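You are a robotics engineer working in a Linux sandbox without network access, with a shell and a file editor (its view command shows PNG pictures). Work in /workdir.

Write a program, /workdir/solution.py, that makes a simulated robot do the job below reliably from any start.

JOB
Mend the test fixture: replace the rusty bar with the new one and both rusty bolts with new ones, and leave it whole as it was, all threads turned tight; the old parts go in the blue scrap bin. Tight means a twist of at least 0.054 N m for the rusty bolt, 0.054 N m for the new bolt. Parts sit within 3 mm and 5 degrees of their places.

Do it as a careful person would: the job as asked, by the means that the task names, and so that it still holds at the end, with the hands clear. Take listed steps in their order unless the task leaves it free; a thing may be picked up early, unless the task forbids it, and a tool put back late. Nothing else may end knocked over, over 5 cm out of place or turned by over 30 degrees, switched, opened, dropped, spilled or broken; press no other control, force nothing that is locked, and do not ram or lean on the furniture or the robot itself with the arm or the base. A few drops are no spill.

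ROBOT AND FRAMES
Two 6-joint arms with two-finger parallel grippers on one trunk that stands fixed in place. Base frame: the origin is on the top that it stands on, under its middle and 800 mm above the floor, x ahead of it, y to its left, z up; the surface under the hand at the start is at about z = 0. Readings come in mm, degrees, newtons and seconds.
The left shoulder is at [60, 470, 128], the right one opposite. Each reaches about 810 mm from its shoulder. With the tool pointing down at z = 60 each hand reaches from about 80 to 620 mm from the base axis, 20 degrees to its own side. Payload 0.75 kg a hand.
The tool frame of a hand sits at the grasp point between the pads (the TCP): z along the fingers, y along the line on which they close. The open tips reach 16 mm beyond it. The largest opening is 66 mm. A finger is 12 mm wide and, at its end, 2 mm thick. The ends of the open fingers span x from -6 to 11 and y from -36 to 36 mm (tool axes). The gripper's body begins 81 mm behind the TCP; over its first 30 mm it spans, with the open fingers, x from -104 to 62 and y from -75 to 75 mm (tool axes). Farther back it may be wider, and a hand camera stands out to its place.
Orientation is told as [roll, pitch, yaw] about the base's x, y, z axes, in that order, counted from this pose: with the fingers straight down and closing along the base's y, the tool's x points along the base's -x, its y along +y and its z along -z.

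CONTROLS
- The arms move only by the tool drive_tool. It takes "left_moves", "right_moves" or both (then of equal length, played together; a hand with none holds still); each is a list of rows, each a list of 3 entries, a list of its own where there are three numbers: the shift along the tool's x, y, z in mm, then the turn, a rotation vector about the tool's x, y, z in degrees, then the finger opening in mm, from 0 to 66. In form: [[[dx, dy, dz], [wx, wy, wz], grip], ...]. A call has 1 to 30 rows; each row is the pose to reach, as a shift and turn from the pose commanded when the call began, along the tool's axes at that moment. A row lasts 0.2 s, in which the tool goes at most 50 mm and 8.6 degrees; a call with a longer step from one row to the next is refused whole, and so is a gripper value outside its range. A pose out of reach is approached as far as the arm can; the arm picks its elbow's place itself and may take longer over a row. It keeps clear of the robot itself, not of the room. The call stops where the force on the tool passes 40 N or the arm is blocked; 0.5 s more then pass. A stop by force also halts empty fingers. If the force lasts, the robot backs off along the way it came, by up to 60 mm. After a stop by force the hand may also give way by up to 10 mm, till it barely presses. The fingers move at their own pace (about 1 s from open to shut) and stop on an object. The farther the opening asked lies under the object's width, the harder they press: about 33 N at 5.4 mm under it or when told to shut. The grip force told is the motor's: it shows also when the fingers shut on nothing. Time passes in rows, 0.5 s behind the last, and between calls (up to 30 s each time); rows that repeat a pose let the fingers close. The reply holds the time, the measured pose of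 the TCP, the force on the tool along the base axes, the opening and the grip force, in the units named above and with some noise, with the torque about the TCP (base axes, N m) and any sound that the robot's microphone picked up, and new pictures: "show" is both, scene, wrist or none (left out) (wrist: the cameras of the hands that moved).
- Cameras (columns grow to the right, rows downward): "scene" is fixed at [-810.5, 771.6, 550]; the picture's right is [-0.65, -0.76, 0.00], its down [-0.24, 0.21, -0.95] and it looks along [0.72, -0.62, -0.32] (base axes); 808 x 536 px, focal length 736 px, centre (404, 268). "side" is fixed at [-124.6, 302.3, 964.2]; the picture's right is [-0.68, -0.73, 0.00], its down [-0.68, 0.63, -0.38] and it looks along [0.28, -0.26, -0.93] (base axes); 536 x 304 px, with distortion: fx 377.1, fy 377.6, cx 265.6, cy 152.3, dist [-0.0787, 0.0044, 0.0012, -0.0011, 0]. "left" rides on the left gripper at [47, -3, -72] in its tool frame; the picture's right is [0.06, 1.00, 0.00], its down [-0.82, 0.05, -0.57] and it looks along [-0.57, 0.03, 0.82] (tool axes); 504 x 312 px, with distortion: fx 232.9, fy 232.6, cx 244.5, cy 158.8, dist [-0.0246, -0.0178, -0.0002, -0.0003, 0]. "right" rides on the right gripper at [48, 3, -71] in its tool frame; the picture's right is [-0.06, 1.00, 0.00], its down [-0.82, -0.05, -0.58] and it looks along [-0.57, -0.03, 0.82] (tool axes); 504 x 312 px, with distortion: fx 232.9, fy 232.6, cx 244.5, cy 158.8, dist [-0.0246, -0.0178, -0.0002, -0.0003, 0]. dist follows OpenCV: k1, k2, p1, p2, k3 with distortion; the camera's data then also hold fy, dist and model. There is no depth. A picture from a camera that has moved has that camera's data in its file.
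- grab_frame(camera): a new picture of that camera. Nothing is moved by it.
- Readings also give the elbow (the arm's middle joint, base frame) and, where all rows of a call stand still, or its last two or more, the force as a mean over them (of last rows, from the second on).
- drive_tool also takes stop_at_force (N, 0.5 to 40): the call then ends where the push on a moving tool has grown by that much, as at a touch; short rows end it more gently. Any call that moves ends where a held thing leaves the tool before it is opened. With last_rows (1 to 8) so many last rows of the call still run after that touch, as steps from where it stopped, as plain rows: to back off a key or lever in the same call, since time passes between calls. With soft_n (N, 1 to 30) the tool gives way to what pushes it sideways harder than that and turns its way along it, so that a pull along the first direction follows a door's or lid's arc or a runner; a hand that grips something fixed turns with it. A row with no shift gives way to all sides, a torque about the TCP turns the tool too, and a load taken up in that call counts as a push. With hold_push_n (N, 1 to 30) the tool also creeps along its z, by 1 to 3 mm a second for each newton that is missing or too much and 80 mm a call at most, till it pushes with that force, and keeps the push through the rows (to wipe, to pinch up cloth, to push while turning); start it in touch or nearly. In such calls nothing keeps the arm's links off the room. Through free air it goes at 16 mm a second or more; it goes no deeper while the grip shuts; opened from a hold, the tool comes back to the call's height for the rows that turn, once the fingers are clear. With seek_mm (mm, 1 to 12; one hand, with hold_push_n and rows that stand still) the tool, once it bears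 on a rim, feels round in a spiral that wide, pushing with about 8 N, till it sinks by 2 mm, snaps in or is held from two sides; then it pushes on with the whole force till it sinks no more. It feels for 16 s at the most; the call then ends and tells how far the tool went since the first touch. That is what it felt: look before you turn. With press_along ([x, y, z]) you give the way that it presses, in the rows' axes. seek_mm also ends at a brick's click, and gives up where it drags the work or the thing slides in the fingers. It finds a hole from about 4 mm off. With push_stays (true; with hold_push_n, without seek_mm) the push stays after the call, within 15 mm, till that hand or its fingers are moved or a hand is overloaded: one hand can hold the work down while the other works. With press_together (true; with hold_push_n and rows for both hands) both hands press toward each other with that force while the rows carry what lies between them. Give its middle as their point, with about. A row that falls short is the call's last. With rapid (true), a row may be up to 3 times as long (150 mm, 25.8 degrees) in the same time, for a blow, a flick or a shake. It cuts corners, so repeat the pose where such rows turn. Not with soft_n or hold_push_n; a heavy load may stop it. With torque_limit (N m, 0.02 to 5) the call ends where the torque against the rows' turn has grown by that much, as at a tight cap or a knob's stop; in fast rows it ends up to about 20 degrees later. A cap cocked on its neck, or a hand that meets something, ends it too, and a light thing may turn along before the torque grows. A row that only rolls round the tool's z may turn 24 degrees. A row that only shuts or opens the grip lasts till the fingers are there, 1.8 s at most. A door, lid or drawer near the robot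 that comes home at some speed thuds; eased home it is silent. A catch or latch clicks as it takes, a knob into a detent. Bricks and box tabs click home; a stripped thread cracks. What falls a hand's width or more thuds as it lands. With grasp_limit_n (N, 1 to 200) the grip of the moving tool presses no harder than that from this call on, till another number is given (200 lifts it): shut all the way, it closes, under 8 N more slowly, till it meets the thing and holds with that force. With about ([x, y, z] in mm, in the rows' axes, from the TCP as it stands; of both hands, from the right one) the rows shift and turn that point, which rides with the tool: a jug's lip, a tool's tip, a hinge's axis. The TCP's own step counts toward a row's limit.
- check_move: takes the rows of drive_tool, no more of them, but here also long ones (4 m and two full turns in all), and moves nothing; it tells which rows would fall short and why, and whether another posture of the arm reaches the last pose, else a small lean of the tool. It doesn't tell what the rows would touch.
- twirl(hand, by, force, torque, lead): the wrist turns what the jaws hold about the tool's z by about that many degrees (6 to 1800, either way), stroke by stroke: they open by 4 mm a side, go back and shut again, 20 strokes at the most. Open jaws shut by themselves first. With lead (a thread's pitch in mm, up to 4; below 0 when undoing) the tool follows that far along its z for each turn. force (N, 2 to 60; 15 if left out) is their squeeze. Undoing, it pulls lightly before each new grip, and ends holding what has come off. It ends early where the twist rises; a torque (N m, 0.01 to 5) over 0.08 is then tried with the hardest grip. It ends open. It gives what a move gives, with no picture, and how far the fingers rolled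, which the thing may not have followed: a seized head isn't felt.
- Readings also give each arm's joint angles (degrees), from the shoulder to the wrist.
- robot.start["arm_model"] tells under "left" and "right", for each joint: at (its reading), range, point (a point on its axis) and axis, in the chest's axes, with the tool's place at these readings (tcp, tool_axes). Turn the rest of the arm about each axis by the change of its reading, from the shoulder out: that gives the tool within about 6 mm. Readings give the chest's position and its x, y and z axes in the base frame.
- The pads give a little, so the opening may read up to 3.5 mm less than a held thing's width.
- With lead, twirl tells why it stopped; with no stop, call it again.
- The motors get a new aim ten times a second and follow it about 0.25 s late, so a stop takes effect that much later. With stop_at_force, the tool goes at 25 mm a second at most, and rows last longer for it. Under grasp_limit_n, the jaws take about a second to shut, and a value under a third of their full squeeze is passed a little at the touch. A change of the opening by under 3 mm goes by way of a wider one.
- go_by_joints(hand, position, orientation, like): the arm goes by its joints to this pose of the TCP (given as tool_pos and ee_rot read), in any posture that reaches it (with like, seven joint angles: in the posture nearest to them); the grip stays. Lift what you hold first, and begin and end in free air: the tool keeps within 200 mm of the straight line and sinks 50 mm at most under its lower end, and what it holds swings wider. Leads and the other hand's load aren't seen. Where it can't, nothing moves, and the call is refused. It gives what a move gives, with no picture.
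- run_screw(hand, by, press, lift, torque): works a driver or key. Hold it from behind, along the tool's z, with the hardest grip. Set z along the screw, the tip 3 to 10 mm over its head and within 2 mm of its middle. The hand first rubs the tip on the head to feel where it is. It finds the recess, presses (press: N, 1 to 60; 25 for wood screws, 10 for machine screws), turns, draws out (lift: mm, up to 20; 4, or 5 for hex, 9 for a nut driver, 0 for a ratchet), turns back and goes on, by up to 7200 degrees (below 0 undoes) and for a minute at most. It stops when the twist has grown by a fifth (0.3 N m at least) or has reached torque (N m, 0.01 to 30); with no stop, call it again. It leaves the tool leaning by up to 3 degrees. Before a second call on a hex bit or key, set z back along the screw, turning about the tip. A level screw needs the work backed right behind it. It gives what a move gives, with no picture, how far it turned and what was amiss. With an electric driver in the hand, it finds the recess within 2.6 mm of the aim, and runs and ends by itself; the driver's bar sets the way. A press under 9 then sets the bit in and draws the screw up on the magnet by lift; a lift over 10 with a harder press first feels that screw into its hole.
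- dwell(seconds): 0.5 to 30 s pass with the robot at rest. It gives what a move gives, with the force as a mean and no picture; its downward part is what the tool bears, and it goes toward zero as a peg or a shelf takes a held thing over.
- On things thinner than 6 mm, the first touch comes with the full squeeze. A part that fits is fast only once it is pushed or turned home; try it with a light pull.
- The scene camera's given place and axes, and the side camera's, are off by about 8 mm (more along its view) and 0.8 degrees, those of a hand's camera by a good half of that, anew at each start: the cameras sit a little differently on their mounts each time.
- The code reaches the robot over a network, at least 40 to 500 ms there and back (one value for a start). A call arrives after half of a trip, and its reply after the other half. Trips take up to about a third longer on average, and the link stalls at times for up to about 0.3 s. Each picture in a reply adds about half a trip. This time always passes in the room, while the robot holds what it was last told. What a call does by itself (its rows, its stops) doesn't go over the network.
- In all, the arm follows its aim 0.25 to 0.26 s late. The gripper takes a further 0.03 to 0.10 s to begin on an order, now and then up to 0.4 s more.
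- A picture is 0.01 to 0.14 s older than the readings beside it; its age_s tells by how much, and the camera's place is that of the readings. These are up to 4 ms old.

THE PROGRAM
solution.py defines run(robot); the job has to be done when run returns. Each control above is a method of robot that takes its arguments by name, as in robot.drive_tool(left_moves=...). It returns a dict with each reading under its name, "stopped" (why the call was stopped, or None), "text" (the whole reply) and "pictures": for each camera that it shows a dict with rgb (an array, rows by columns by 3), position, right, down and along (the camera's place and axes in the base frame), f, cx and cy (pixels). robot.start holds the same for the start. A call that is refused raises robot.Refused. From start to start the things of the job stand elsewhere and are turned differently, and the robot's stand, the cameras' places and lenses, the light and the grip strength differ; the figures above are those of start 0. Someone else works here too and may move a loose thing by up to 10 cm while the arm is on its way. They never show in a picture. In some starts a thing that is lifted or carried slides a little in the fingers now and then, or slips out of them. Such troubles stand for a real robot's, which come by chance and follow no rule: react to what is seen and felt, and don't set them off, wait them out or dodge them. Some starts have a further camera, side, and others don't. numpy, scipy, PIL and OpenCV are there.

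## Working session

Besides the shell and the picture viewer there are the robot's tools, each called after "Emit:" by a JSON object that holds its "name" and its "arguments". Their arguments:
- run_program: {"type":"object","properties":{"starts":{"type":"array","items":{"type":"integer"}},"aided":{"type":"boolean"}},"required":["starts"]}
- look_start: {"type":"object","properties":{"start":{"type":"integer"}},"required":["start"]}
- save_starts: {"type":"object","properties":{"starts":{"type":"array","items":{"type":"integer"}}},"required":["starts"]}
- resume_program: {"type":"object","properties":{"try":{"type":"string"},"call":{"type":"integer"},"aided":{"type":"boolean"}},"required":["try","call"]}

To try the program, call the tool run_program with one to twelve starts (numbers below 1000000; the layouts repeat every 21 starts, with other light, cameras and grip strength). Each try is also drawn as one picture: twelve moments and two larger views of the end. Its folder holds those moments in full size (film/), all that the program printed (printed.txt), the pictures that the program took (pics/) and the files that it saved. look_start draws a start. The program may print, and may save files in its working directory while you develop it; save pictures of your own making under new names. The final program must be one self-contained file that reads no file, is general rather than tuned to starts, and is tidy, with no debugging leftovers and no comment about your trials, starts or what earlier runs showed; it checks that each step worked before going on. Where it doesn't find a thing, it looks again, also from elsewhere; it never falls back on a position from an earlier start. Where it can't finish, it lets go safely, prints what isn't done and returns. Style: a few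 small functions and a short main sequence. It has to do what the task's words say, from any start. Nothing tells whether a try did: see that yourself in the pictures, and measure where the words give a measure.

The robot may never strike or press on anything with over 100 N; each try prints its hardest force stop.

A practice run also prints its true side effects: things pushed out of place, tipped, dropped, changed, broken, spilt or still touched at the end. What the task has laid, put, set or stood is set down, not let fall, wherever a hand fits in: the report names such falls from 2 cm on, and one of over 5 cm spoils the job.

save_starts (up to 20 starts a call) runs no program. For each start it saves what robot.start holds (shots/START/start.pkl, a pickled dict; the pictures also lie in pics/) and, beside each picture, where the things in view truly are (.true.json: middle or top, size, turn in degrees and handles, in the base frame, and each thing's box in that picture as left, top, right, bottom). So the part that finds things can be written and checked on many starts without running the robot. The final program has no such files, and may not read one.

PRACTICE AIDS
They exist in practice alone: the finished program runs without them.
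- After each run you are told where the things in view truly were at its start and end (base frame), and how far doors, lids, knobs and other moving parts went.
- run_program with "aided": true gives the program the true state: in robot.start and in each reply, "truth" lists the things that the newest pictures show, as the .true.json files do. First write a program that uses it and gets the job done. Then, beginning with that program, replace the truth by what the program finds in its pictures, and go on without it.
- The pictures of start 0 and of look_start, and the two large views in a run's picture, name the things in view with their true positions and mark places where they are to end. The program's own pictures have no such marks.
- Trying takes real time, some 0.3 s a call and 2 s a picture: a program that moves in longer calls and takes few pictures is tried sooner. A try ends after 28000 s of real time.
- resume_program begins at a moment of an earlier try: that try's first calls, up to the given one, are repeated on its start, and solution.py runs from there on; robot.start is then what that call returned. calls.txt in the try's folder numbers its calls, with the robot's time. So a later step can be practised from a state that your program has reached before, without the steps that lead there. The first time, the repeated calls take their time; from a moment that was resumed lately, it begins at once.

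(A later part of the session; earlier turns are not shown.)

View /workdir/tmp/m.png

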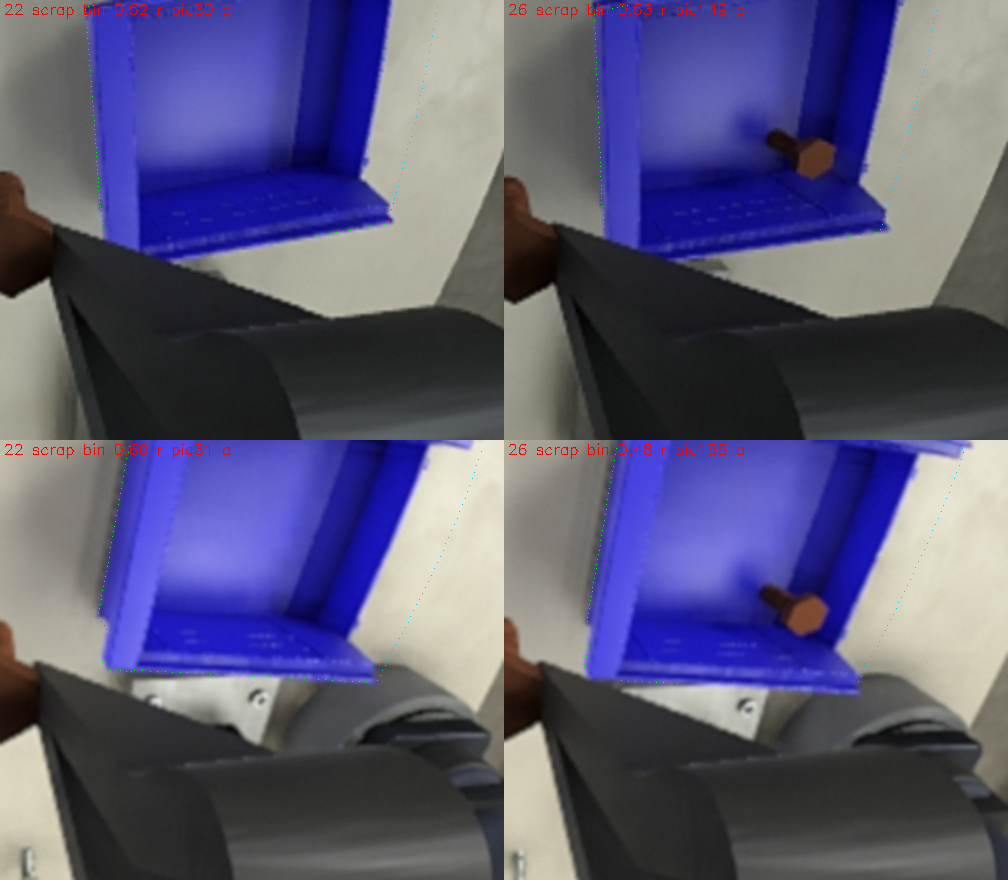

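```bash
cd /workdir && ls src dev && wc -l src/* && cat src/a_geom* src/b_models* src/c_view*
```

```text
dev:
arm0.py
base.py
crop.py
e1.py
e10.py
e11.py
e2.py
e3.py
e4.py
e5.py
e6.py
e7.py
e8.py
e9.py
fit0.py
fv.py
harness.py
lab.py
lib.py
mk.py
mont.py
mp.py
sel.py
summ.py
t1.py
t10.py
t11.py
t12.py
t13.py
t14.py
t15.py
t16.py
t17.py
t18.py
t19.py
t2.py
t20.py
t21.py
t22.py
t23.py
t24.py
t25.py
t26.py
t27.py
t28.py
t29.py
t3.py
t30.py
t31.py
t32.py
t33.py
t34.py
t35.py
t36.py
t37.py
t38.py
t39.py
t4.py
t40.py
t5.py
t6.py
t7.py
t8.py
t9.py
undef.py
vis0.py

src:
a_geom.py
b_models.py
c_view.py
d_belief.py
e_arm.py
f_plan.py
g_bench.py
g_find.py
h_job.py
i_bolts.py
j_main.py
  150 src/a_geom.py
   52 src/b_models.py
  157 src/c_view.py
   83 src/d_belief.py
  198 src/e_arm.py
   90 src/f_plan.py
  123 src/g_bench.py
  110 src/g_find.py
  193 src/h_job.py
  160 src/i_bolts.py
   62 src/j_main.py
 1378 total
import copy
import functools
import itertools
from types import SimpleNamespace

import cv2
import numpy as np
from scipy.spatial import ConvexHull
from scipy.spatial.transform import Rotation

# ---------------------------------------------------------------- poses

UP = np.array([0.0, 0.0, 1.0])
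DOWN_POSE = np.diag([-1.0, 1.0, -1.0])
inv, norm = np.linalg.inv, np.linalg.norm


def unit(v):
    return v / norm(v, axis=-1, keepdims=True)


def rot(vector):
    """Rotation matrix of a rotation vector in degrees."""
    return cv2.Rodrigues(np.radians(np.array(vector, float)))[0]


def rotvec(R):
    return Rotation.from_matrix(R[:3, :3]).as_rotvec(degrees=True)


def pose(p=(0, 0, 0), R=np.eye(3)):
    T = np.eye(4)
    T[:3, :3], T[:3, 3] = R, p
    return T


def flat(x, y, z, yaw):
    return pose((x, y, z), rot((0, 0, yaw)))


def raised(T, height):
    return pose((0, 0, height)) @ T


def facing(yaw, pitch=0):
    """The tool's orientation with its camera looking toward yaw, the fingers leaning that way by pitch."""
    return rot((0, 0, yaw)) @ rot((0, -pitch, 0)) @ DOWN_POSE


def nudge(T, v):
    """T shifted by v[:3] and turned in place by v[3:], both in its parent's axes."""
    return pose(T[:3, 3] + v[:3], rot(v[3:6]) @ T[:3, :3])


def grid(x=(0,), y=(0,), z=(0,), pitch=(0,), yaw=(0,)):
    """Nudges by all these shifts and turns."""
    return np.array(list(itertools.product(x, y, z, (0,), pitch, yaw)), float)


def steps(reach, step):
    return np.linspace(-reach, reach, 2 * round(reach / step) + 1)


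def around(reach, yaw=(0,), z=(0,)):
    return grid(steps(reach, 1.5), steps(reach, 1.5), z, yaw=yaw)


def gap(A, B):
    """The nudge that takes B to A."""
    return np.r_[A[:3, 3] - B[:3, 3], rotvec(A[:3, :3] @ B[:3, :3].T)]


def apply(T, X):
    return np.asarray(X, float) @ T[:3, :3].T + T[:3, 3]


def heading(v):
    return np.degrees(np.arctan2(v[1], v[0]))


def ramp(x, low, high):
    return np.clip((x - low) / (high - low), 0, 1)


def wrap(angle, period=360):
    return (angle + period / 2) % period - period / 2


def angle_between(a, b):
    return np.degrees(np.arccos(np.clip(unit(a) @ unit(b), -1, 1)))


# ---------------------------------------------------------------- shapes

class Solid:
    """A convex piece of a thing; its kind tells how its outline looks."""

    def __init__(self, points, kind):
        self.points, self.kind = np.asarray(points, float), kind
        hull = ConvexHull(self.points)
        self.faces, self.middle = hull.equations, self.points.mean(0)
        self.planes = np.unique(hull.equations.round(6), axis=0)
        face, corner = np.nonzero(hull.neighbors > np.arange(len(self.faces))[:, None])
        self.sides = np.c_[face, hull.neighbors[face, corner]]
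        self.ends = self.points[np.c_[hull.simplices[face, (corner + 1) % 3],
                                      hull.simplices[face, (corner + 2) % 3]]]

    def moved(self, T):
        other = copy.copy(self)
        other.points, other.middle, other.ends = (apply(T, X) for X in (self.points, self.middle, self.ends))
        other.faces, other.planes = self.faces @ inv(T), self.planes @ inv(T)
        return other

    def hit(self, eye, rays):
        """How far along each ray the piece is met; inf where it is missed."""
        slope = rays @ self.planes[:, :3].T
        t = -(self.planes[:, :3] @ eye + self.planes[:, 3]) / np.where(slope == 0, 1e-12, slope)
        near, far = np.where(slope < 0, t, 0).max(1), np.where(slope >= 0, t, np.inf).min(1)
        return np.where(near < far, near, np.inf)

    def rim(self, eye, step):
        """Points on the outline seen from eye, each with its way along and its way out."""
        front = self.faces[:, :3] @ eye + self.faces[:, 3] > 0
        a, b = self.ends[front[self.sides[:, 0]] != front[self.sides[:, 1]]].transpose(1, 0, 2)
        count = np.maximum(1, np.round(norm(np.cross(b - a, unit(a - eye)), axis=1) / step)).astype(int)
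        edge = np.repeat(np.arange(len(a)), count)
        share = (np.arange(len(edge)) - (np.cumsum(count) - count)[edge] + 0.5) / count[edge]
        X, along = a[edge] + (b - a)[edge] * share[:, None], unit(b - a)[edge]
        out = unit(np.cross(along, X - eye))
        return X, along, out * np.sign(((X - self.middle) * out).sum(1))[:, None]

    def depth(self, X):
        """How deep each point lies inside; below zero it is outside."""
        return -(X @ self.planes[:, :3].T + self.planes[:, 3]).max(-1)

    def wire(self):
        """Points along the edges."""
        return np.linspace(self.ends[:, 0], self.ends[:, 1], 7).reshape(-1, 3)


def block(half_x, half_y, z0, z1, kind, x=0, y=0, bevel=0):
    half, middle = np.array([half_x, half_y, (z1 - z0) / 2]), (x, y, (z0 + z1) / 2)
    corners = [middle + (half - cut) * signs for signs in itertools.product((-1, 1), repeat=3) for cut in bevel * (1 - np.eye(3))]
    return Solid(np.unique(corners, axis=0), kind)


def post(radius, z0, z1, kind, x=0, y=0, sides=16):
    a = np.arange(sides) * 2 * np.pi / sides
    return Solid([(x + radius * c, y + radius * s, z) for c, s in zip(np.cos(a), np.sin(a))
                  for z in (z0, z1)], kind)
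# ---------------------------------------------------------------- the parts, each in its own frame

HOLES = (-28, 28)
SEAT = flat(0, 0, 63, 0)     # the bar's place on the fixture
BAR_HALF = 13                # from the bar's middle to its foot and to the tops of its bosses
HOME, LOOSE = 79.5, 87      # the height of a head's middle with the bolt screwed home, and with it just stuck in
TIP, HEAD = 37.5, 3.5        # from the middle of a bolt's head to its tip and to the head's faces
PAD = np.array([4, 0, 11])   # where the pads bear, in the tool's frame

FIXTURE = [block(45, 85, 0, 16, "plate"), block(22.5, 52, 16, 50, "dark")]
FIXTURE += [block(17, 3.5, 50, 54, "dark", 0, y) for y in (-47, 47)]
FIXTURE += [post(8, 50, 50.1, "insert", 0, y) for y in HOLES]
FIXTURE += [post(2.3, 22.2, 22.3, "socket", x, y, 8) for x in (-32.2, 32.2) for y in (-70.8, 70.8)]
HEAD_TOP = [post(9.81, HEAD - 0.1, HEAD, "steel", sides=6)]
BIN = [Solid([(x, y, z) for x in (-52, 52) for y, z in ((-61, 0), (57, 0), (-69, 31), (-58, 76), (59, 76))], "blue"),
       block(52.5, 6, 64, 76, "blue", 0, 63.5)]
BIN_WALLS = [block(1, 58, 0, 76, "", x) for x in (-51, 51)] + [block(51, 1, 0, 76, "", 0, 57), block(51, 3, 0, 32, "", 0, -64)]
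WORK_AREA = block(100, 350, -1, 0, "bench", 120)
TRUNK = [post(48, 0, 105, "trunk"), Solid([*post(26, 105, 106, "").points, *block(60, 90, 500, 501, "", -90).points], "trunk")]
SURROUNDINGS = TRUNK + [block(900, 900, -50, 0, "bench"),
                        Solid([(x, y, z) for y in (-130, 500) for x, z in ((245, 0), (410, 265), (450, 0))], "far side")]


def bar_shape(kind):
    return ([block(13, 42, -BAR_HALF, 1, kind, bevel=0.7)] + [post(8, 1, BAR_HALF, kind, 0, y) for y in HOLES]
            + [post(5.5, BAR_HALF, BAR_HALF + 0.1, "socket", 0, y, 12) for y in HOLES])


def bolt_shape(shank, head):
    return [post(5, -TIP, -HEAD, shank), post(9.81, -HEAD, HEAD, head, sides=6)]


def both_fingers(opening, *parts):
    return [Solid((np.array(part) + (0, opening / 2, 0)) * (1, side, 1), "dark") for part in parts for side in (-1, 1)]


def fingers(opening):
    """The fingers as their own hand's camera sees them: the two ends, then the two roots."""
    return both_fingers(
        opening,
        [(9.2, 0, 17), (9.2, 1, 17.2), (-0.6, 0, 16.2), (-0.6, 2, 16), (16.4, 17.8, -20), (16, 3.5, -20),
         (-17.6, 4.6, -30), (-17, 20, -30)],
        [(17, 3.5, -20), (-17.6, 4.6, -30), (22, 22, -22), (22, 60, -30), (-17, 60, -30), (27, 5, -45),
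         (27, 60, -45), (-26, 6, -55), (-26, 60, -55), (20, 5, -62), (20, 60, -62)])


def hand(opening):
    """The room that the whole hand takes up."""
    finger = [(x, y, z) for xs, ys, z in (((-1, 9), (0, 2), 17), ((-27, 26), (0, 36), -62)) for x in xs for y in ys]
    mount = [(x, y, z) for x, z in ((-30, -95), (-104, -100), (-118, -125), (-100, -150), (30, -200)) for y in (-27, 27)]
    return both_fingers(opening, finger) + [block(32, 73, -111, -62, "hand"), block(20, 22, -100, -62, "hand", 42),
                                            Solid(mount, "hand")]
# ---------------------------------------------------------------- pictures

# How the colour changes from inside a kind of piece to outside it (weights of R, G, B).
LOOKS = {"dark": (0.33, 0.33, 0.33), "socket": (0.33, 0.33, 0.33), "insert": (-0.33, -0.33, -0.33),
         "rust": (-2.0, 2.0, 0.0), "brass": (-0.5, -0.7, 1.2), "blue": (0.4, 0.4, -0.8),
         "steel": (0.0, 0.0, 0.0), "thread": (0.0, 0.0, 0.0)}


def told_camera(picture):
    axes = np.array([picture[k] for k in ("right", "down", "along")]).T
    return pose(picture["position"], Rotation.from_matrix(axes).as_matrix())


class View:
    """A picture with its lens; place(change) gives its camera's pose as its owner is corrected."""

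    def __init__(self, picture, owner, place):
        self.rgb, self.owner, self.place = picture["rgb"].astype(np.float32), owner, place
        self.focal = np.array([picture["f"], picture.get("fy", picture["f"])])
        self.centre = np.array([picture["cx"], picture["cy"]])
        self.dist = np.array(picture.get("dist", np.zeros(5)), float)
        self.hide([])

    @property
    def camera(self):
        return self.place(np.zeros(6))

    def pixels(self, X, camera=None):
        camera = self.camera if camera is None else camera
        local = (X - camera[:3, 3]) @ camera[:3, :3]
        xy = local[..., :2] / np.maximum(local[..., 2:], 1.0)
        r2 = np.minimum((xy ** 2).sum(-1, keepdims=True), 2.0)
        return xy * (1 + r2 * (self.dist[0] + r2 * self.dist[1])) * self.focal + self.centre

    def rays(self, pixels):
        xy = seen = (np.asarray(pixels, float) - self.centre) / self.focal
        for _ in range(6):
            r2 = (xy ** 2).sum(-1, keepdims=True)
            xy = seen / (1 + r2 * (self.dist[0] + r2 * self.dist[1]))
        return np.concatenate([xy, np.ones_like(r2)], -1) @ self.camera[:3, :3].T

    def on_level(self, pixels, z):
        rays, eye = self.rays(pixels), self.camera[:3, 3]
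        return eye + rays * (z - eye[2]) / np.minimum(rays[..., 2:], -1e-3)

    def at(self, image, pixels):
        u = np.clip(pixels + 0.5, 0, np.array(self.clear.shape[::-1]) - 1).astype(int)
        return image[u[..., 1], u[..., 0]]

    def mask(self, solids, camera=None, grow=0):
        mask = np.zeros_like(self.clear)
        for solid in solids:
            corners = np.clip(self.pixels(solid.points, camera), -5000, 5000)
            cv2.fillConvexPoly(mask, cv2.convexHull(np.round(corners).astype(np.int32)), 1)
        return cv2.dilate(mask, np.ones((2 * grow + 1,) * 2, np.uint8))

    def hide(self, solids, camera=None):
        """Marks all of the picture as clear but its border and these pieces."""
        self.clear = np.pad(np.ones(np.subtract(self.rgb.shape[:2], 4), np.uint8), 2)
        self.clear &= 1 - self.mask(solids, camera, 3)

    def tint(self, kind):
        return self.tints.get(kind, self.clear)

    def tints(self):
        """How well each pixel has the colour of each kind of piece, from 0 to 1."""
        r, g, b = np.log((cv2.GaussianBlur(self.rgb, (0, 0), 0.7) + 8) / (self.owner.white + 8)).transpose(2, 0, 1)
        red, yellow, light = r - g, g - b, (r + g + b) / 3
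        rust = ramp(red, 0.18, 0.36) * ramp(red - 0.6 * yellow, 0, 0.15)
        brass = ramp(yellow, 0.15, 0.4) * ramp(red - 0.6 * yellow, 0.1, -0.05)
        blue = ramp(-yellow, 0.3, 0.6)
        steel = 1 - np.maximum.reduce([rust, brass, blue])
        return {"rust": rust, "brass": brass, "blue": blue, "steel": steel, "thread": steel * ramp(light, -0.05, -0.3),
                "dark": np.maximum.reduce([ramp(light, -0.9, -1.3) * (1 - blue), rust, brass])}

    def gain(self):
        """How much a step of colour counts at each pixel: more in the shade."""
        return 110 / (cv2.GaussianBlur(self.rgb, (0, 0), 1.5).mean(-1) + 35)

    def slopes(self):
        """Colour slopes: [row, column, colour, (right, down)]."""
        soft = cv2.GaussianBlur(self.rgb, (0, 0), 0.8)
        return np.stack([cv2.Sobel(soft, -1, 1, 0), cv2.Sobel(soft, -1, 0, 1)], -1) * self.gain[..., None, None] / 8


def evenly(normals):
    """Weights for the points of an outline by which each direction counts about the same."""
    return 1 / (np.exp(6 * (normals @ normals.T - 1)).sum(1) + 0.03 * len(normals))


class Outline:
    """The visible outline of a thing's pieces, as a camera placed in the thing's frame sees it."""

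    def __init__(self, solids, view, camera, among=()):
        eye, every = camera[:3, 3], [*solids, *among]
        rims = [solid.rim(eye, 1.25 if solid.kind == "socket" else 2.5) for solid in solids]
        X, along, out = (np.concatenate(part) for part in zip(*rims))
        piece = np.repeat(np.arange(len(solids)), [len(rim[0]) for rim in rims])
        kinds = np.array([solid.kind for solid in every] + ["nothing"])

        def first_hit(offset):
            hits = np.array([solid.hit(eye, X + offset * out - eye) for solid in every])
            return np.where(np.isfinite(hits.min(0)), hits.argmin(0), -1), hits.min(0)

        inside, (outside, how_far), beyond = first_hit(-0.3)[0], first_hit(0.3), first_hit(1.2)[0]
        keep = (inside == piece) & (kinds[outside] != kinds[piece]) & (how_far > 0.97)
        keep &= (kinds[beyond] == kinds[outside]) & np.isin(kinds[piece], list(LOOKS))
        self.view, self.X, self.piece, self.kinds = view, X[keep], piece[keep], kinds[piece[keep]]
        self.u, along, out = (view.pixels((X + 0.1 * way)[keep], camera) for way in (0, along, out))
        across = unit(along - self.u + 1e-9)[:, ::-1] * (1, -1)
        self.normal = across * np.sign(((out - self.u) * across).sum(1))[:, None]
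        self.look = np.array([LOOKS[kind] for kind in self.kinds]).reshape(-1, 1, 3)

    def contrast(self, change):
        """Strength of colour changes [point, place, colour] in the way each point expects them."""
        return np.where(self.look.any(-1), (change * self.look).sum(-1), np.abs(change).max(-1))

    def belongs(self, u):
        """How well the colour just inside the pixels u[point, place] suits each point's piece."""
        inside, tints = u - 2 * self.normal[:, None], np.zeros(u.shape[:2])
        for kind in set(self.kinds):
            tints[self.kinds == kind] = self.view.at(self.view.tint(kind), inside[self.kinds == kind])
        return 0.3 + 0.7 * tints

    def match(self, u):
        """How well each point fits the picture at several places u[point, place], from 0 to 1."""
        slopes = self.view.at(self.view.slopes, u)
        across, along = (self.contrast((slopes * way[:, None, None]).sum(-1))
                         for way in (self.normal, self.normal[:, ::-1] * (1, -1)))
        return np.tanh(np.maximum(across - abs(along), 0) / 7) * self.belongs(u) * self.view.at(self.view.clear, u)

    def snap(self, span):
        """Finds the picture's edge within span pixels of each point. A socket is found as a whole."""
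        start, reach = self.u.copy(), np.full((len(self.u), 1), span)
        offsets = grid(steps(span, 1), steps(span, 1))[:, :2]
        matches = self.match(self.u[:, None] + offsets) * np.exp(-0.15 * (norm(offsets, axis=1) / span) ** 2)
        for piece in set(self.piece[self.kinds == "socket"]):
            start[self.piece == piece] += offsets[matches[self.piece == piece].sum(0).argmax()]
            reach[self.piece == piece] = 1
        s = np.arange(-span - 1.5, span + 1.75, 0.5)
        path = (start[:, None] + self.normal[:, None] * s[:, None]).astype(np.float32)
        colours = cv2.remap(self.view.rgb, path, None, cv2.INTER_LINEAR) if len(path) else np.zeros((0, len(s), 3))
        strength, s, path = self.contrast(colours[:, 4:] - colours[:, :-4]), s[3:-3], path[:, 3:-3]
        before, peak, after = strength[:, :-2], strength[:, 1:-1], strength[:, 2:]
        merit = peak * (peak >= np.maximum(before, after)) * self.belongs(path) * self.view.at(self.view.gain, path)
        best = np.arange(len(path)), (merit * np.exp(-0.5 * (s / reach) ** 2)).argmax(1)
        between = np.clip((before - after) / np.minimum(before - 2 * peak + after, -1e-6), -1, 1)
        self.edge = start + self.normal * (s + 0.25 * between)[best][:, None]
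        self.seen = self.view.at(self.view.clear, self.u) * self.view.at(self.view.clear, self.edge) > 0
        self.weight = self.seen * ramp(merit[best], 4, 20)
        return self

    def misfit(self, camera):
        return ((self.view.pixels(self.X, camera) - self.edge) * self.normal).sum(1) * self.weight
```

```bash
cd /workdir && cat src/d_belief* src/e_arm* src/f_plan*
```

```text
# ---------------------------------------------------------------- estimation

class Body:
    """A thing with its pose: in the room, or in the frame of the arm or the other thing that carries it."""

    def __init__(self, name, solids, T, carrier):
        self.name, self.solids, self.pose, self.carrier = name, solids, T, carrier

    def correct(self, change):
        self.pose = nudge(self.pose, change)

    @property
    def place(self):
        return self.carrier.place @ self.pose if self.carrier else self.pose

    def pieces(self, frame=np.eye(4)):
        T = inv(frame) @ self.place
        return [solid.moved(T) for solid in self.solids]

    def camera(self, view, shift=np.zeros(6), change=np.zeros(6)):
        """A picture's camera in this thing's frame, were the thing nudged by shift and the arm's joints by change."""
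        if self.carrier is view.owner:
            eye = view.owner.mount
        else:
            eye = inv(self.carrier.place) @ view.camera if self.carrier else view.place(change)
        return inv(nudge(self.pose, shift)) @ eye


class Belief:
    """One Gaussian over the errors of all poses and joint readings, six numbers for each member."""

    def __init__(self):
        self.members, self.cov = [], np.zeros((0, 0))

    def add(self, member, spread):
        member.slot = len(self.cov) + np.arange(6)
        self.members.append(member)
        self.cov = np.pad(self.cov, (0, 6))
        return self.loosen(member, spread)

    def reset(self, member, T, carrier=None, spread=0):
        member.pose, member.carrier = T, carrier
        self.cov[member.slot], self.cov[:, member.slot] = 0, 0
        return self.loosen(member, spread)

    def loosen(self, member, spread):
        self.cov[member.slot, member.slot] += np.square(spread) + 1e-6
        return member

    def fit(self, thing, view, solids, among, shifts):
        """Lays the outline of a thing's pieces on a picture's edges, beginning with the best of these nudges of it.

        Gives the share of the outline that fits, its length in points, and a function that adopts the result."""
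        outline = Outline(solids, view, thing.camera(view, shifts.mean(0)), among)
        places = np.stack([view.pixels(outline.X, thing.camera(view, shift)) for shift in shifts], 1)
        shift = shifts[(outline.match(places).sum(0) * (1 - 0.004 * norm(shifts - shifts.mean(0), axis=1))).argmax()]
        slots = np.r_[thing.slot, view.owner.slot]
        root = np.linalg.cholesky(self.cov[np.ix_(slots, slots)])
        z = np.linalg.solve(root, np.r_[shift, np.zeros(6)])

        def camera(z):
            return thing.camera(view, *np.split(root @ z, 2))

        for span in (5, 3, 2, 2):
            outline = Outline(solids, view, camera(z), among).snap(span)
            trust = min(1.0, 60 / max(1, outline.weight.sum())) / (0.2 * span) ** 2
            for _ in range(3):
                misfit = outline.misfit(camera(z))
                J = np.array([outline.misfit(camera(z + 1e-3 * e)) - misfit for e in np.eye(12)]) / 1e-3
                weighted = J * trust / (1 + (misfit * 4 / span) ** 2)
                information = weighted @ J.T + np.eye(12)
                z = z - np.linalg.solve(information, weighted @ misfit + z)

        def adopt():
            gain = self.cov[:, slots] @ inv(root).T
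            self.cov -= gain @ (np.eye(12) - inv(information)) @ gain.T
            for member in self.members:
                member.correct(gain[member.slot] @ z)

        good = (outline.weight > 0.25) & (abs(outline.misfit(camera(z))) < 0.9 * outline.weight)
        counts = evenly(outline.normal) * outline.seen
        return SimpleNamespace(share=counts @ good / (counts.sum() + 0.2), length=outline.seen.sum(), adopt=adopt,
                               pose=nudge(thing.pose, root[:6] @ z), surprise=norm(z))
# ---------------------------------------------------------------- the arms

class Miss(Exception):
    """A step has not worked out."""


class Lag:
    """Learns how far each joint trails its command: by an offset of the whole command, by a drift of its own,
    by its sag under load, and by its friction."""

    def __init__(self):
        self.value = np.r_[np.zeros(12), 0, 0.8, 0.45, 0, 0.1, 0, np.ones(6)]
        self.cov = np.diag(np.repeat([3.8, 0.6, 0.01, 0.35, 0.25], [3, 3, 6, 6, 6]) ** 2)

    @staticmethod
    def terms(T, J, sense):
        lever, load = np.eye(6), J[2] / 8
        lever[:3, 3:] = np.radians(np.cross(np.eye(3), T[:3, 3] - (150, 0, 150)).T)
        friction = [0.09, 0.11, 0.35, 0.13, 0.14, 0.15] + abs(load) * [0, 0.58, 0.1, 0, 0, 0]
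        return np.c_[np.linalg.solve(J, lever), np.eye(6), np.diag(load), np.diag(sense * friction)]

    def learn(self, T, J, sense, lag, moved, pace):
        self.cov[6:12, 6:12] += np.eye(6) * (0.03 ** 2 + 1e-5 * abs(moved).sum())
        self.cov[18:, 18:] += np.diag(0.03 ** 2 + 2e-4 * abs(moved))
        used = sense != 0
        H, noise = self.terms(T, J, sense)[used], np.hypot(0.12, 0.02 * np.minimum(pace, 6))[used]
        gain = self.cov @ H.T @ inv(H @ self.cov @ H.T + np.diag(noise ** 2))
        self.value += gain @ np.clip(lag[used] - H @ self.value, -0.8, 0.8)
        self.value[18:] = np.clip(self.value[18:], 0.5, 2)
        self.cov -= gain @ H @ self.cov

    def restart(self, spread):
        """After a stop the command is where the tool is, to within so many mm."""
        self.value[:12], self.cov[:12], self.cov[:, :12] = 0, 0, 0
        self.cov[:6, :6] = np.diag(np.repeat([spread, spread / 5], 3) ** 2)


class Arm:
    """One arm. It is steered in joint angles, so that each joint's offset and friction can be made up for."""

    JOINTS = [0, 1, 3, 4, 5, 6]

    def __init__(self, robot, side, belief):
        self.robot, self.side, self.belief = robot, side, belief
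        self.sign = 1 if side == "left" else -1
        model, chest = robot.start["arm_model"][side], np.array(robot.start["chest position"])
        self.axes, self.points, self.zero, self.limits = (
            np.array(model[key], float)[self.JOINTS] for key in ("axis", "point", "at", "range"))
        self.points += chest
        self.zero_pose = pose(model["tcp"] + chest, Rotation.from_matrix(np.transpose(model["tool_axes"])).as_matrix())
        self.lag, self.offsets, self.white = Lag(), np.array([0, -0.85, 0.8, 0, 0, 0]), None
        belief.add(self, [1.0, 0.5, 0.5, 2.5, 1.3, 3.0])
        self.read(robot.start)
        self.command, self.grip = self.q.copy(), min(66, self.opening)
        self.mount = inv(self.fk(self.q)[0]) @ told_camera(robot.start["pictures"][side])

    def correct(self, change):
        self.offsets = self.offsets + change

    @property
    def place(self):
        return self.fk(self.q + self.offsets)[0]

    def fk(self, q):
        """The tool's pose at these joint angles, and its Jacobian."""
        T, axes, points = np.eye(4), [], []
        for axis, point, angle in zip(unit(self.axes), self.points, q - self.zero):
            axes.append(T[:3, :3] @ axis)
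            points.append(apply(T, point))
            R = rot(axis * angle)
            T = T @ pose(point - R @ point, R)
        T = T @ self.zero_pose
        return T, np.c_[np.radians(np.cross(axes, T[:3, 3] - np.array(points))), axes].T

    def ik(self, target, q):
        """Joint angles near q that give this pose; None where there are none."""
        for _ in range(40):
            T, J = self.fk(q)
            step = np.linalg.solve(J.T @ J + 1e-4 * np.eye(6), J.T @ gap(target, T))
            q = q + step * min(1, 20 / (abs(step).max() + 1e-9))
            if abs(step).max() < 1e-3:
                return wrap(q)

    def read(self, reply):
        """Takes in a reply's readings; the joint angles are made to agree with the tool's pose, which is read finer."""
        self.reply = reply
        position, angles, joints, self.opening, force, torque = (reply[f"{self.side}_{key}"] for key in (
            "tool_pos", "ee_rot", "joint angles", "opening", "contact_force", "torque"))
        read = pose(position, Rotation.from_euler("xyz", angles, degrees=True).as_matrix() @ DOWN_POSE)
        q = np.array(joints)[self.JOINTS]
        T, J = self.fk(q)
        weighted = J.T * np.repeat([0.06, 0.25], 3)
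        self.q = q + np.linalg.solve(weighted @ J + np.eye(6), weighted @ gap(read, T))
        self.force, self.torque = np.array(force), np.array(torque)

    def drive(self, moves, **options):
        """Plays moves of the tool from the pose last commanded. Gives the reason of a stop, or an empty text."""
        rows = [[T[:3, 3].round(3).tolist(), np.round(turn, 3).tolist(), float(self.grip)] for T, turn in moves]
        self.read(self.robot.drive_tool(**{self.side + "_moves": rows}, **options))
        stop = self.reply["stopped"] or "out of reach" * ("out of reach" in self.reply["text"])
        if stop:
            self.command = self.q.copy()
            self.lag.restart(1 if self.reply["stopped"] else 4)
        return stop

    def send(self, path, **options):
        """Commands these joint angles, one set for each row."""
        for first in range(0, len(path), 30):
            moves = [inv(self.fk(self.command)[0]) @ self.fk(q)[0] for q in path[first:first + 30]]
            stop = self.drive([(T, rotvec(T)) for T in moves], **options)
            if stop:
                return stop
            self.command = np.array(path[first:first + 30][-1])
        return ""

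    def reach(self, target):
        """Joint angles for a pose that keep away from the joints' ends and the awkward postures, or None."""
        q = self.ik(target, np.array([60.0, 0, 90, 0, 80, 0]))
        if q is not None and (abs(q - self.limits.mean(1)) < np.ptp(self.limits, axis=1) / 2 - 5).all():
            return q if q[1] > -52 and q[2] > 38 and q[4] > 20 and abs(q[3]) < 110 else None

    def line(self, target, speed, bow=0):
        """Joint angles, one set for each row, that take the tool to a pose: straight, or bowed away from the trunk."""
        start, goal = self.q + self.offsets, self.reach(target)
        goal = self.ik(target, start) if goal is None else goal
        if goal is None:
            raise Miss(f"the {self.side} arm does not reach that far")
        rates = [self.fk(start + (goal - start) * share)[1] @ (goal - start) for share in (0, 0.5, 1)]
        count = np.ceil(max(max((norm(v[:3]) + 2 * bow) / (0.2 * speed), norm(v[3:]) / 6.5) for v in rates) + 1e-6)
        path = []
        for share in np.arange(1, count + 1) / count:
            q = start + (goal - start) * share
            point = self.place[:3, 3] * (1 - share) + target[:3, 3] * share + (bow * np.sin(np.pi * share), 0, 0)
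            straight = self.ik(pose(point, self.fk(q)[0][:3, :3]), q)
            path.append(q if straight is None else straight)
        return np.array(path) - self.offsets

    def follow(self, path, learn=True, **options):
        """Moves through these joint angles, leading each joint by its lag, and ends with no strain in the joints."""
        start, turned, sense, rows = self.q, self.q, np.zeros(6), []
        for q in path:
            moving = abs(q - turned) > 0.04
            sense, turned = np.where(moving, np.sign(q - turned), sense), np.where(moving, q, turned)
            rows.append(np.where(sense, q + Lag.terms(*self.fk(q), sense) @ self.lag.value, self.command))
        at_rest = np.where(sense, q + Lag.terms(*self.fk(q), 0 * sense) @ self.lag.value, self.command)
        stop = self.send(rows + rows[-1:] * 2 + [at_rest], **options)
        moved = self.q - start
        self.belief.loosen(self, np.sqrt(abs(moved)) * 0.035 + [0.02, 0.05, 0.05, 0.13, 0.13, 0.13])
        if learn and not stop:
            self.lag.learn(*self.fk(q), sense, rows[-1] - self.q, moved, abs(moved) / len(path))
        return stop

    def go(self, target, speed=160, learn=True, **options):
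        return self.follow(self.line(target, speed), learn, **options)

    def settle(self, target, within=1.0, speed=60):
        """Goes to a pose and, with the three large joints, makes up for what its position is off."""
        stop = self.go(target, speed)
        for _ in range(3):
            miss = gap(target, self.place)[:3]
            if stop or norm(miss / within) < 1:
                break
            stop = self.follow([self.q + np.r_[np.linalg.solve(self.fk(self.q)[1][:3, :3], 0.8 * miss), 0, 0, 0]])
        return stop

    def set_grip(self, opening, force=200):
        self.grip = opening
        self.send([self.command], grasp_limit_n=force)
        return self.opening

    def roll(self, angle, **options):
        """Turns the tool about its own axis, once the fingers are where they are told to be."""
        turns = np.linspace(0, angle, int(abs(angle) / 22.5 + 1.999))
        stop = self.drive([(np.eye(4), (0, 0, turn)) for turn in turns], **options)
        if not stop:
            self.command = self.ik(self.fk(self.command)[0] @ flat(0, 0, 0, angle), self.q)
        return stop

    def look(self, hidden=()):
        """Takes a picture, in which the fingers and these pieces in the tool's frame are marked as in the way."""
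        q = self.q
        view = View(self.robot.grab_frame(camera=self.side)["pictures"][self.side], self,
                    lambda change: self.fk(q + self.offsets + change)[0] @ self.mount)
        view.hide([*fingers(self.opening), *hidden], self.mount)
        return view

    def calibrate(self, views):
        """Finds where the camera truly sits on the hand, by the open fingers, and how it shows the bench's colour."""
        colours = np.concatenate([view.rgb[view.mask([WORK_AREA]) & view.clear > 0] for view in views])
        colours = colours[colours[:, 0] > 0.8 * colours[:, 2]]
        self.white = np.median(colours[colours[:, 1] > np.percentile(colours[:, 1], 35)], 0)
        view, parts = copy.copy(views[0]), fingers(66)
        view.rgb, view.clear = np.max([view.rgb for view in views], 0), np.ones_like(view.clear)
        ends = self.belief.add(Body("fingers", parts[:2], np.eye(4), self), [4, 4, 4, 0.5, 0.5, 0.5])
        shifts = grid(steps(13, 1), steps(13, 1), steps(8, 4))
        self.mount = inv(self.belief.fit(ends, view, parts[:2], parts[2:], shifts).pose) @ self.mount
        for view in views:
            view.hide(fingers(66), self.mount)
# ---------------------------------------------------------------- the bench as seen from above

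CELL = 1.5
CELLS = np.stack(np.meshgrid(np.arange(-130, 330, CELL), np.arange(-460, 440, CELL)), -1)


def from_above(views, z, evidence, hidden=()):
    """Joins what the pictures tell about each cell at height z; the nearer pictures count more.

    evidence(view, lay) gives that for one picture, where lay(image) lays an image of it out on the cells."""
    X, total, weights = np.dstack([CELLS, np.full(CELLS.shape[:2], z)]), 0, 0.03
    for view in views:
        pixels = view.pixels(X).astype(np.float32)

        def lay(image):
            return cv2.remap(np.float32(image), pixels, None, cv2.INTER_LINEAR)

        weight = lay(view.clear > view.mask([*TRUNK, *hidden], grow=3)) * (300 / norm(X - view.camera[:3, 3], axis=-1)) ** 5
        total, weights = total + weight * evidence(view, lay), weights + weight
    return np.float32(total / weights)


def stencil(solids, yaw, size=121):
    """The cells that these pieces cover when turned by yaw."""
    covered = np.zeros((size, size), np.uint8)
    for solid in solids:
        corners = (solid.points @ rot((0, 0, yaw)).T)[:, :2] / CELL + size // 2
        cv2.fillConvexPoly(covered, cv2.convexHull(np.round(corners).astype(np.int32)), 1)
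    return covered


def peaks(scores, yaws, count, apart):
    """The best places on the bench in a stack of score maps, one map for each yaw."""
    best, found = np.max(scores, 0), []
    for _ in range(count):
        cell = np.unravel_index(best.argmax(), best.shape)
        found.append(flat(*CELLS[cell], 0, yaws[np.argmax([score[cell] for score in scores])]))
        best[norm(CELLS - CELLS[cell], axis=-1) < apart] = -1
    return found


def by_colour(views, layers, yaws, count, hidden=()):
    """Places where a thing's colours are seen. Each layer is a kind, its height and its pieces."""
    scores = np.zeros((len(yaws), *CELLS.shape[:2]), np.float32)
    for kind, height, solids in layers:
        plan = from_above(views, height, lambda view, lay: 2 * lay(view.tint(kind)) - 1, hidden)
        for score, yaw in zip(scores, yaws):
            inside = stencil(solids, yaw)
            around = cv2.dilate(inside, np.ones((13, 13))) - inside
            score += cv2.filter2D(plan, -1, inside / inside.sum() - around / around.sum())
    return peaks(scores, yaws, count, 40)


def oriented_edges(view, lay):
    """How strong an edge runs through each cell, for twelve ways across it."""
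    r, g, b = np.log(lay(view.rgb) + 12).transpose(2, 0, 1)
    image = cv2.GaussianBlur(np.dstack([g, 2.5 * (b - r)]), (0, 0), 0.8)
    dx, dy = cv2.Sobel(image, -1, 1, 0), cv2.Sobel(image, -1, 0, 1)
    strength = np.array([abs(dx * np.cos(a) + dy * np.sin(a)).max(-1) for a in np.radians(np.arange(0, 180, 15, dtype=np.float32))])
    return np.clip((strength - np.roll(strength, 6, 0) * 1.5) / (strength + 0.15), -0.3, 1)


def by_edges(views, solids, rest, yaws, count, hidden):
    """Places where edges are seen all round the outline that these pieces have from above when posed as rest."""
    edges, scores = from_above(views, rest[2, 3], oriented_edges, hidden), []
    for yaw in yaws:
        covered = cv2.GaussianBlur(np.float32(stencil([solid.moved(rest) for solid in solids], yaw, 61)), (0, 0), 1.2)
        dx, dy = cv2.Sobel(covered, -1, 1, 0), cv2.Sobel(covered, -1, 0, 1)
        rim, way = np.float32(abs(covered - 0.5) < 0.25), np.round(np.degrees(np.arctan2(dy, dx)) / 15) % 12
        rim[rim > 0] = evenly(unit(np.c_[dx[rim > 0], dy[rim > 0]]))
        scores.append(sum(cv2.filter2D(edges[k], -1, rim * (way == k)) for k in range(12)) / rim.sum())
    return [T @ rest for T in peaks(scores, yaws, count, 20)]


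def nearest(views, place, count):
    """The nearest of the pictures that have this place in clear view."""
    views = sorted(views, key=lambda view: (-int(view.at(view.clear, view.pixels(place[:3, 3]))), norm(gap(view.camera, place)[:3])))
    return views[:count]


def support(views, solids, among, guess):
    """How well all pictures together show these pieces near a guess of their pose, and where they show them best."""
    shifts = grid(steps(6, 1.5), steps(6, 1.5), steps(2, 2))[:, :3]
    pieces, total, length = [solid.moved(guess) for solid in solids], 0, 3
    for view in nearest(views, guess, 6):
        outline = Outline(pieces, view, view.camera, among)
        weights = evenly(outline.normal) * (300 / norm(gap(view.camera, guess)[:3])) ** 3
        total += weights @ outline.match(view.pixels(outline.X[:, None] + shifts))
        length += weights @ view.at(view.clear, outline.u)
    return total.max() / length, pose(shifts[total.argmax()] * (1, 1, 0)) @ guess
```

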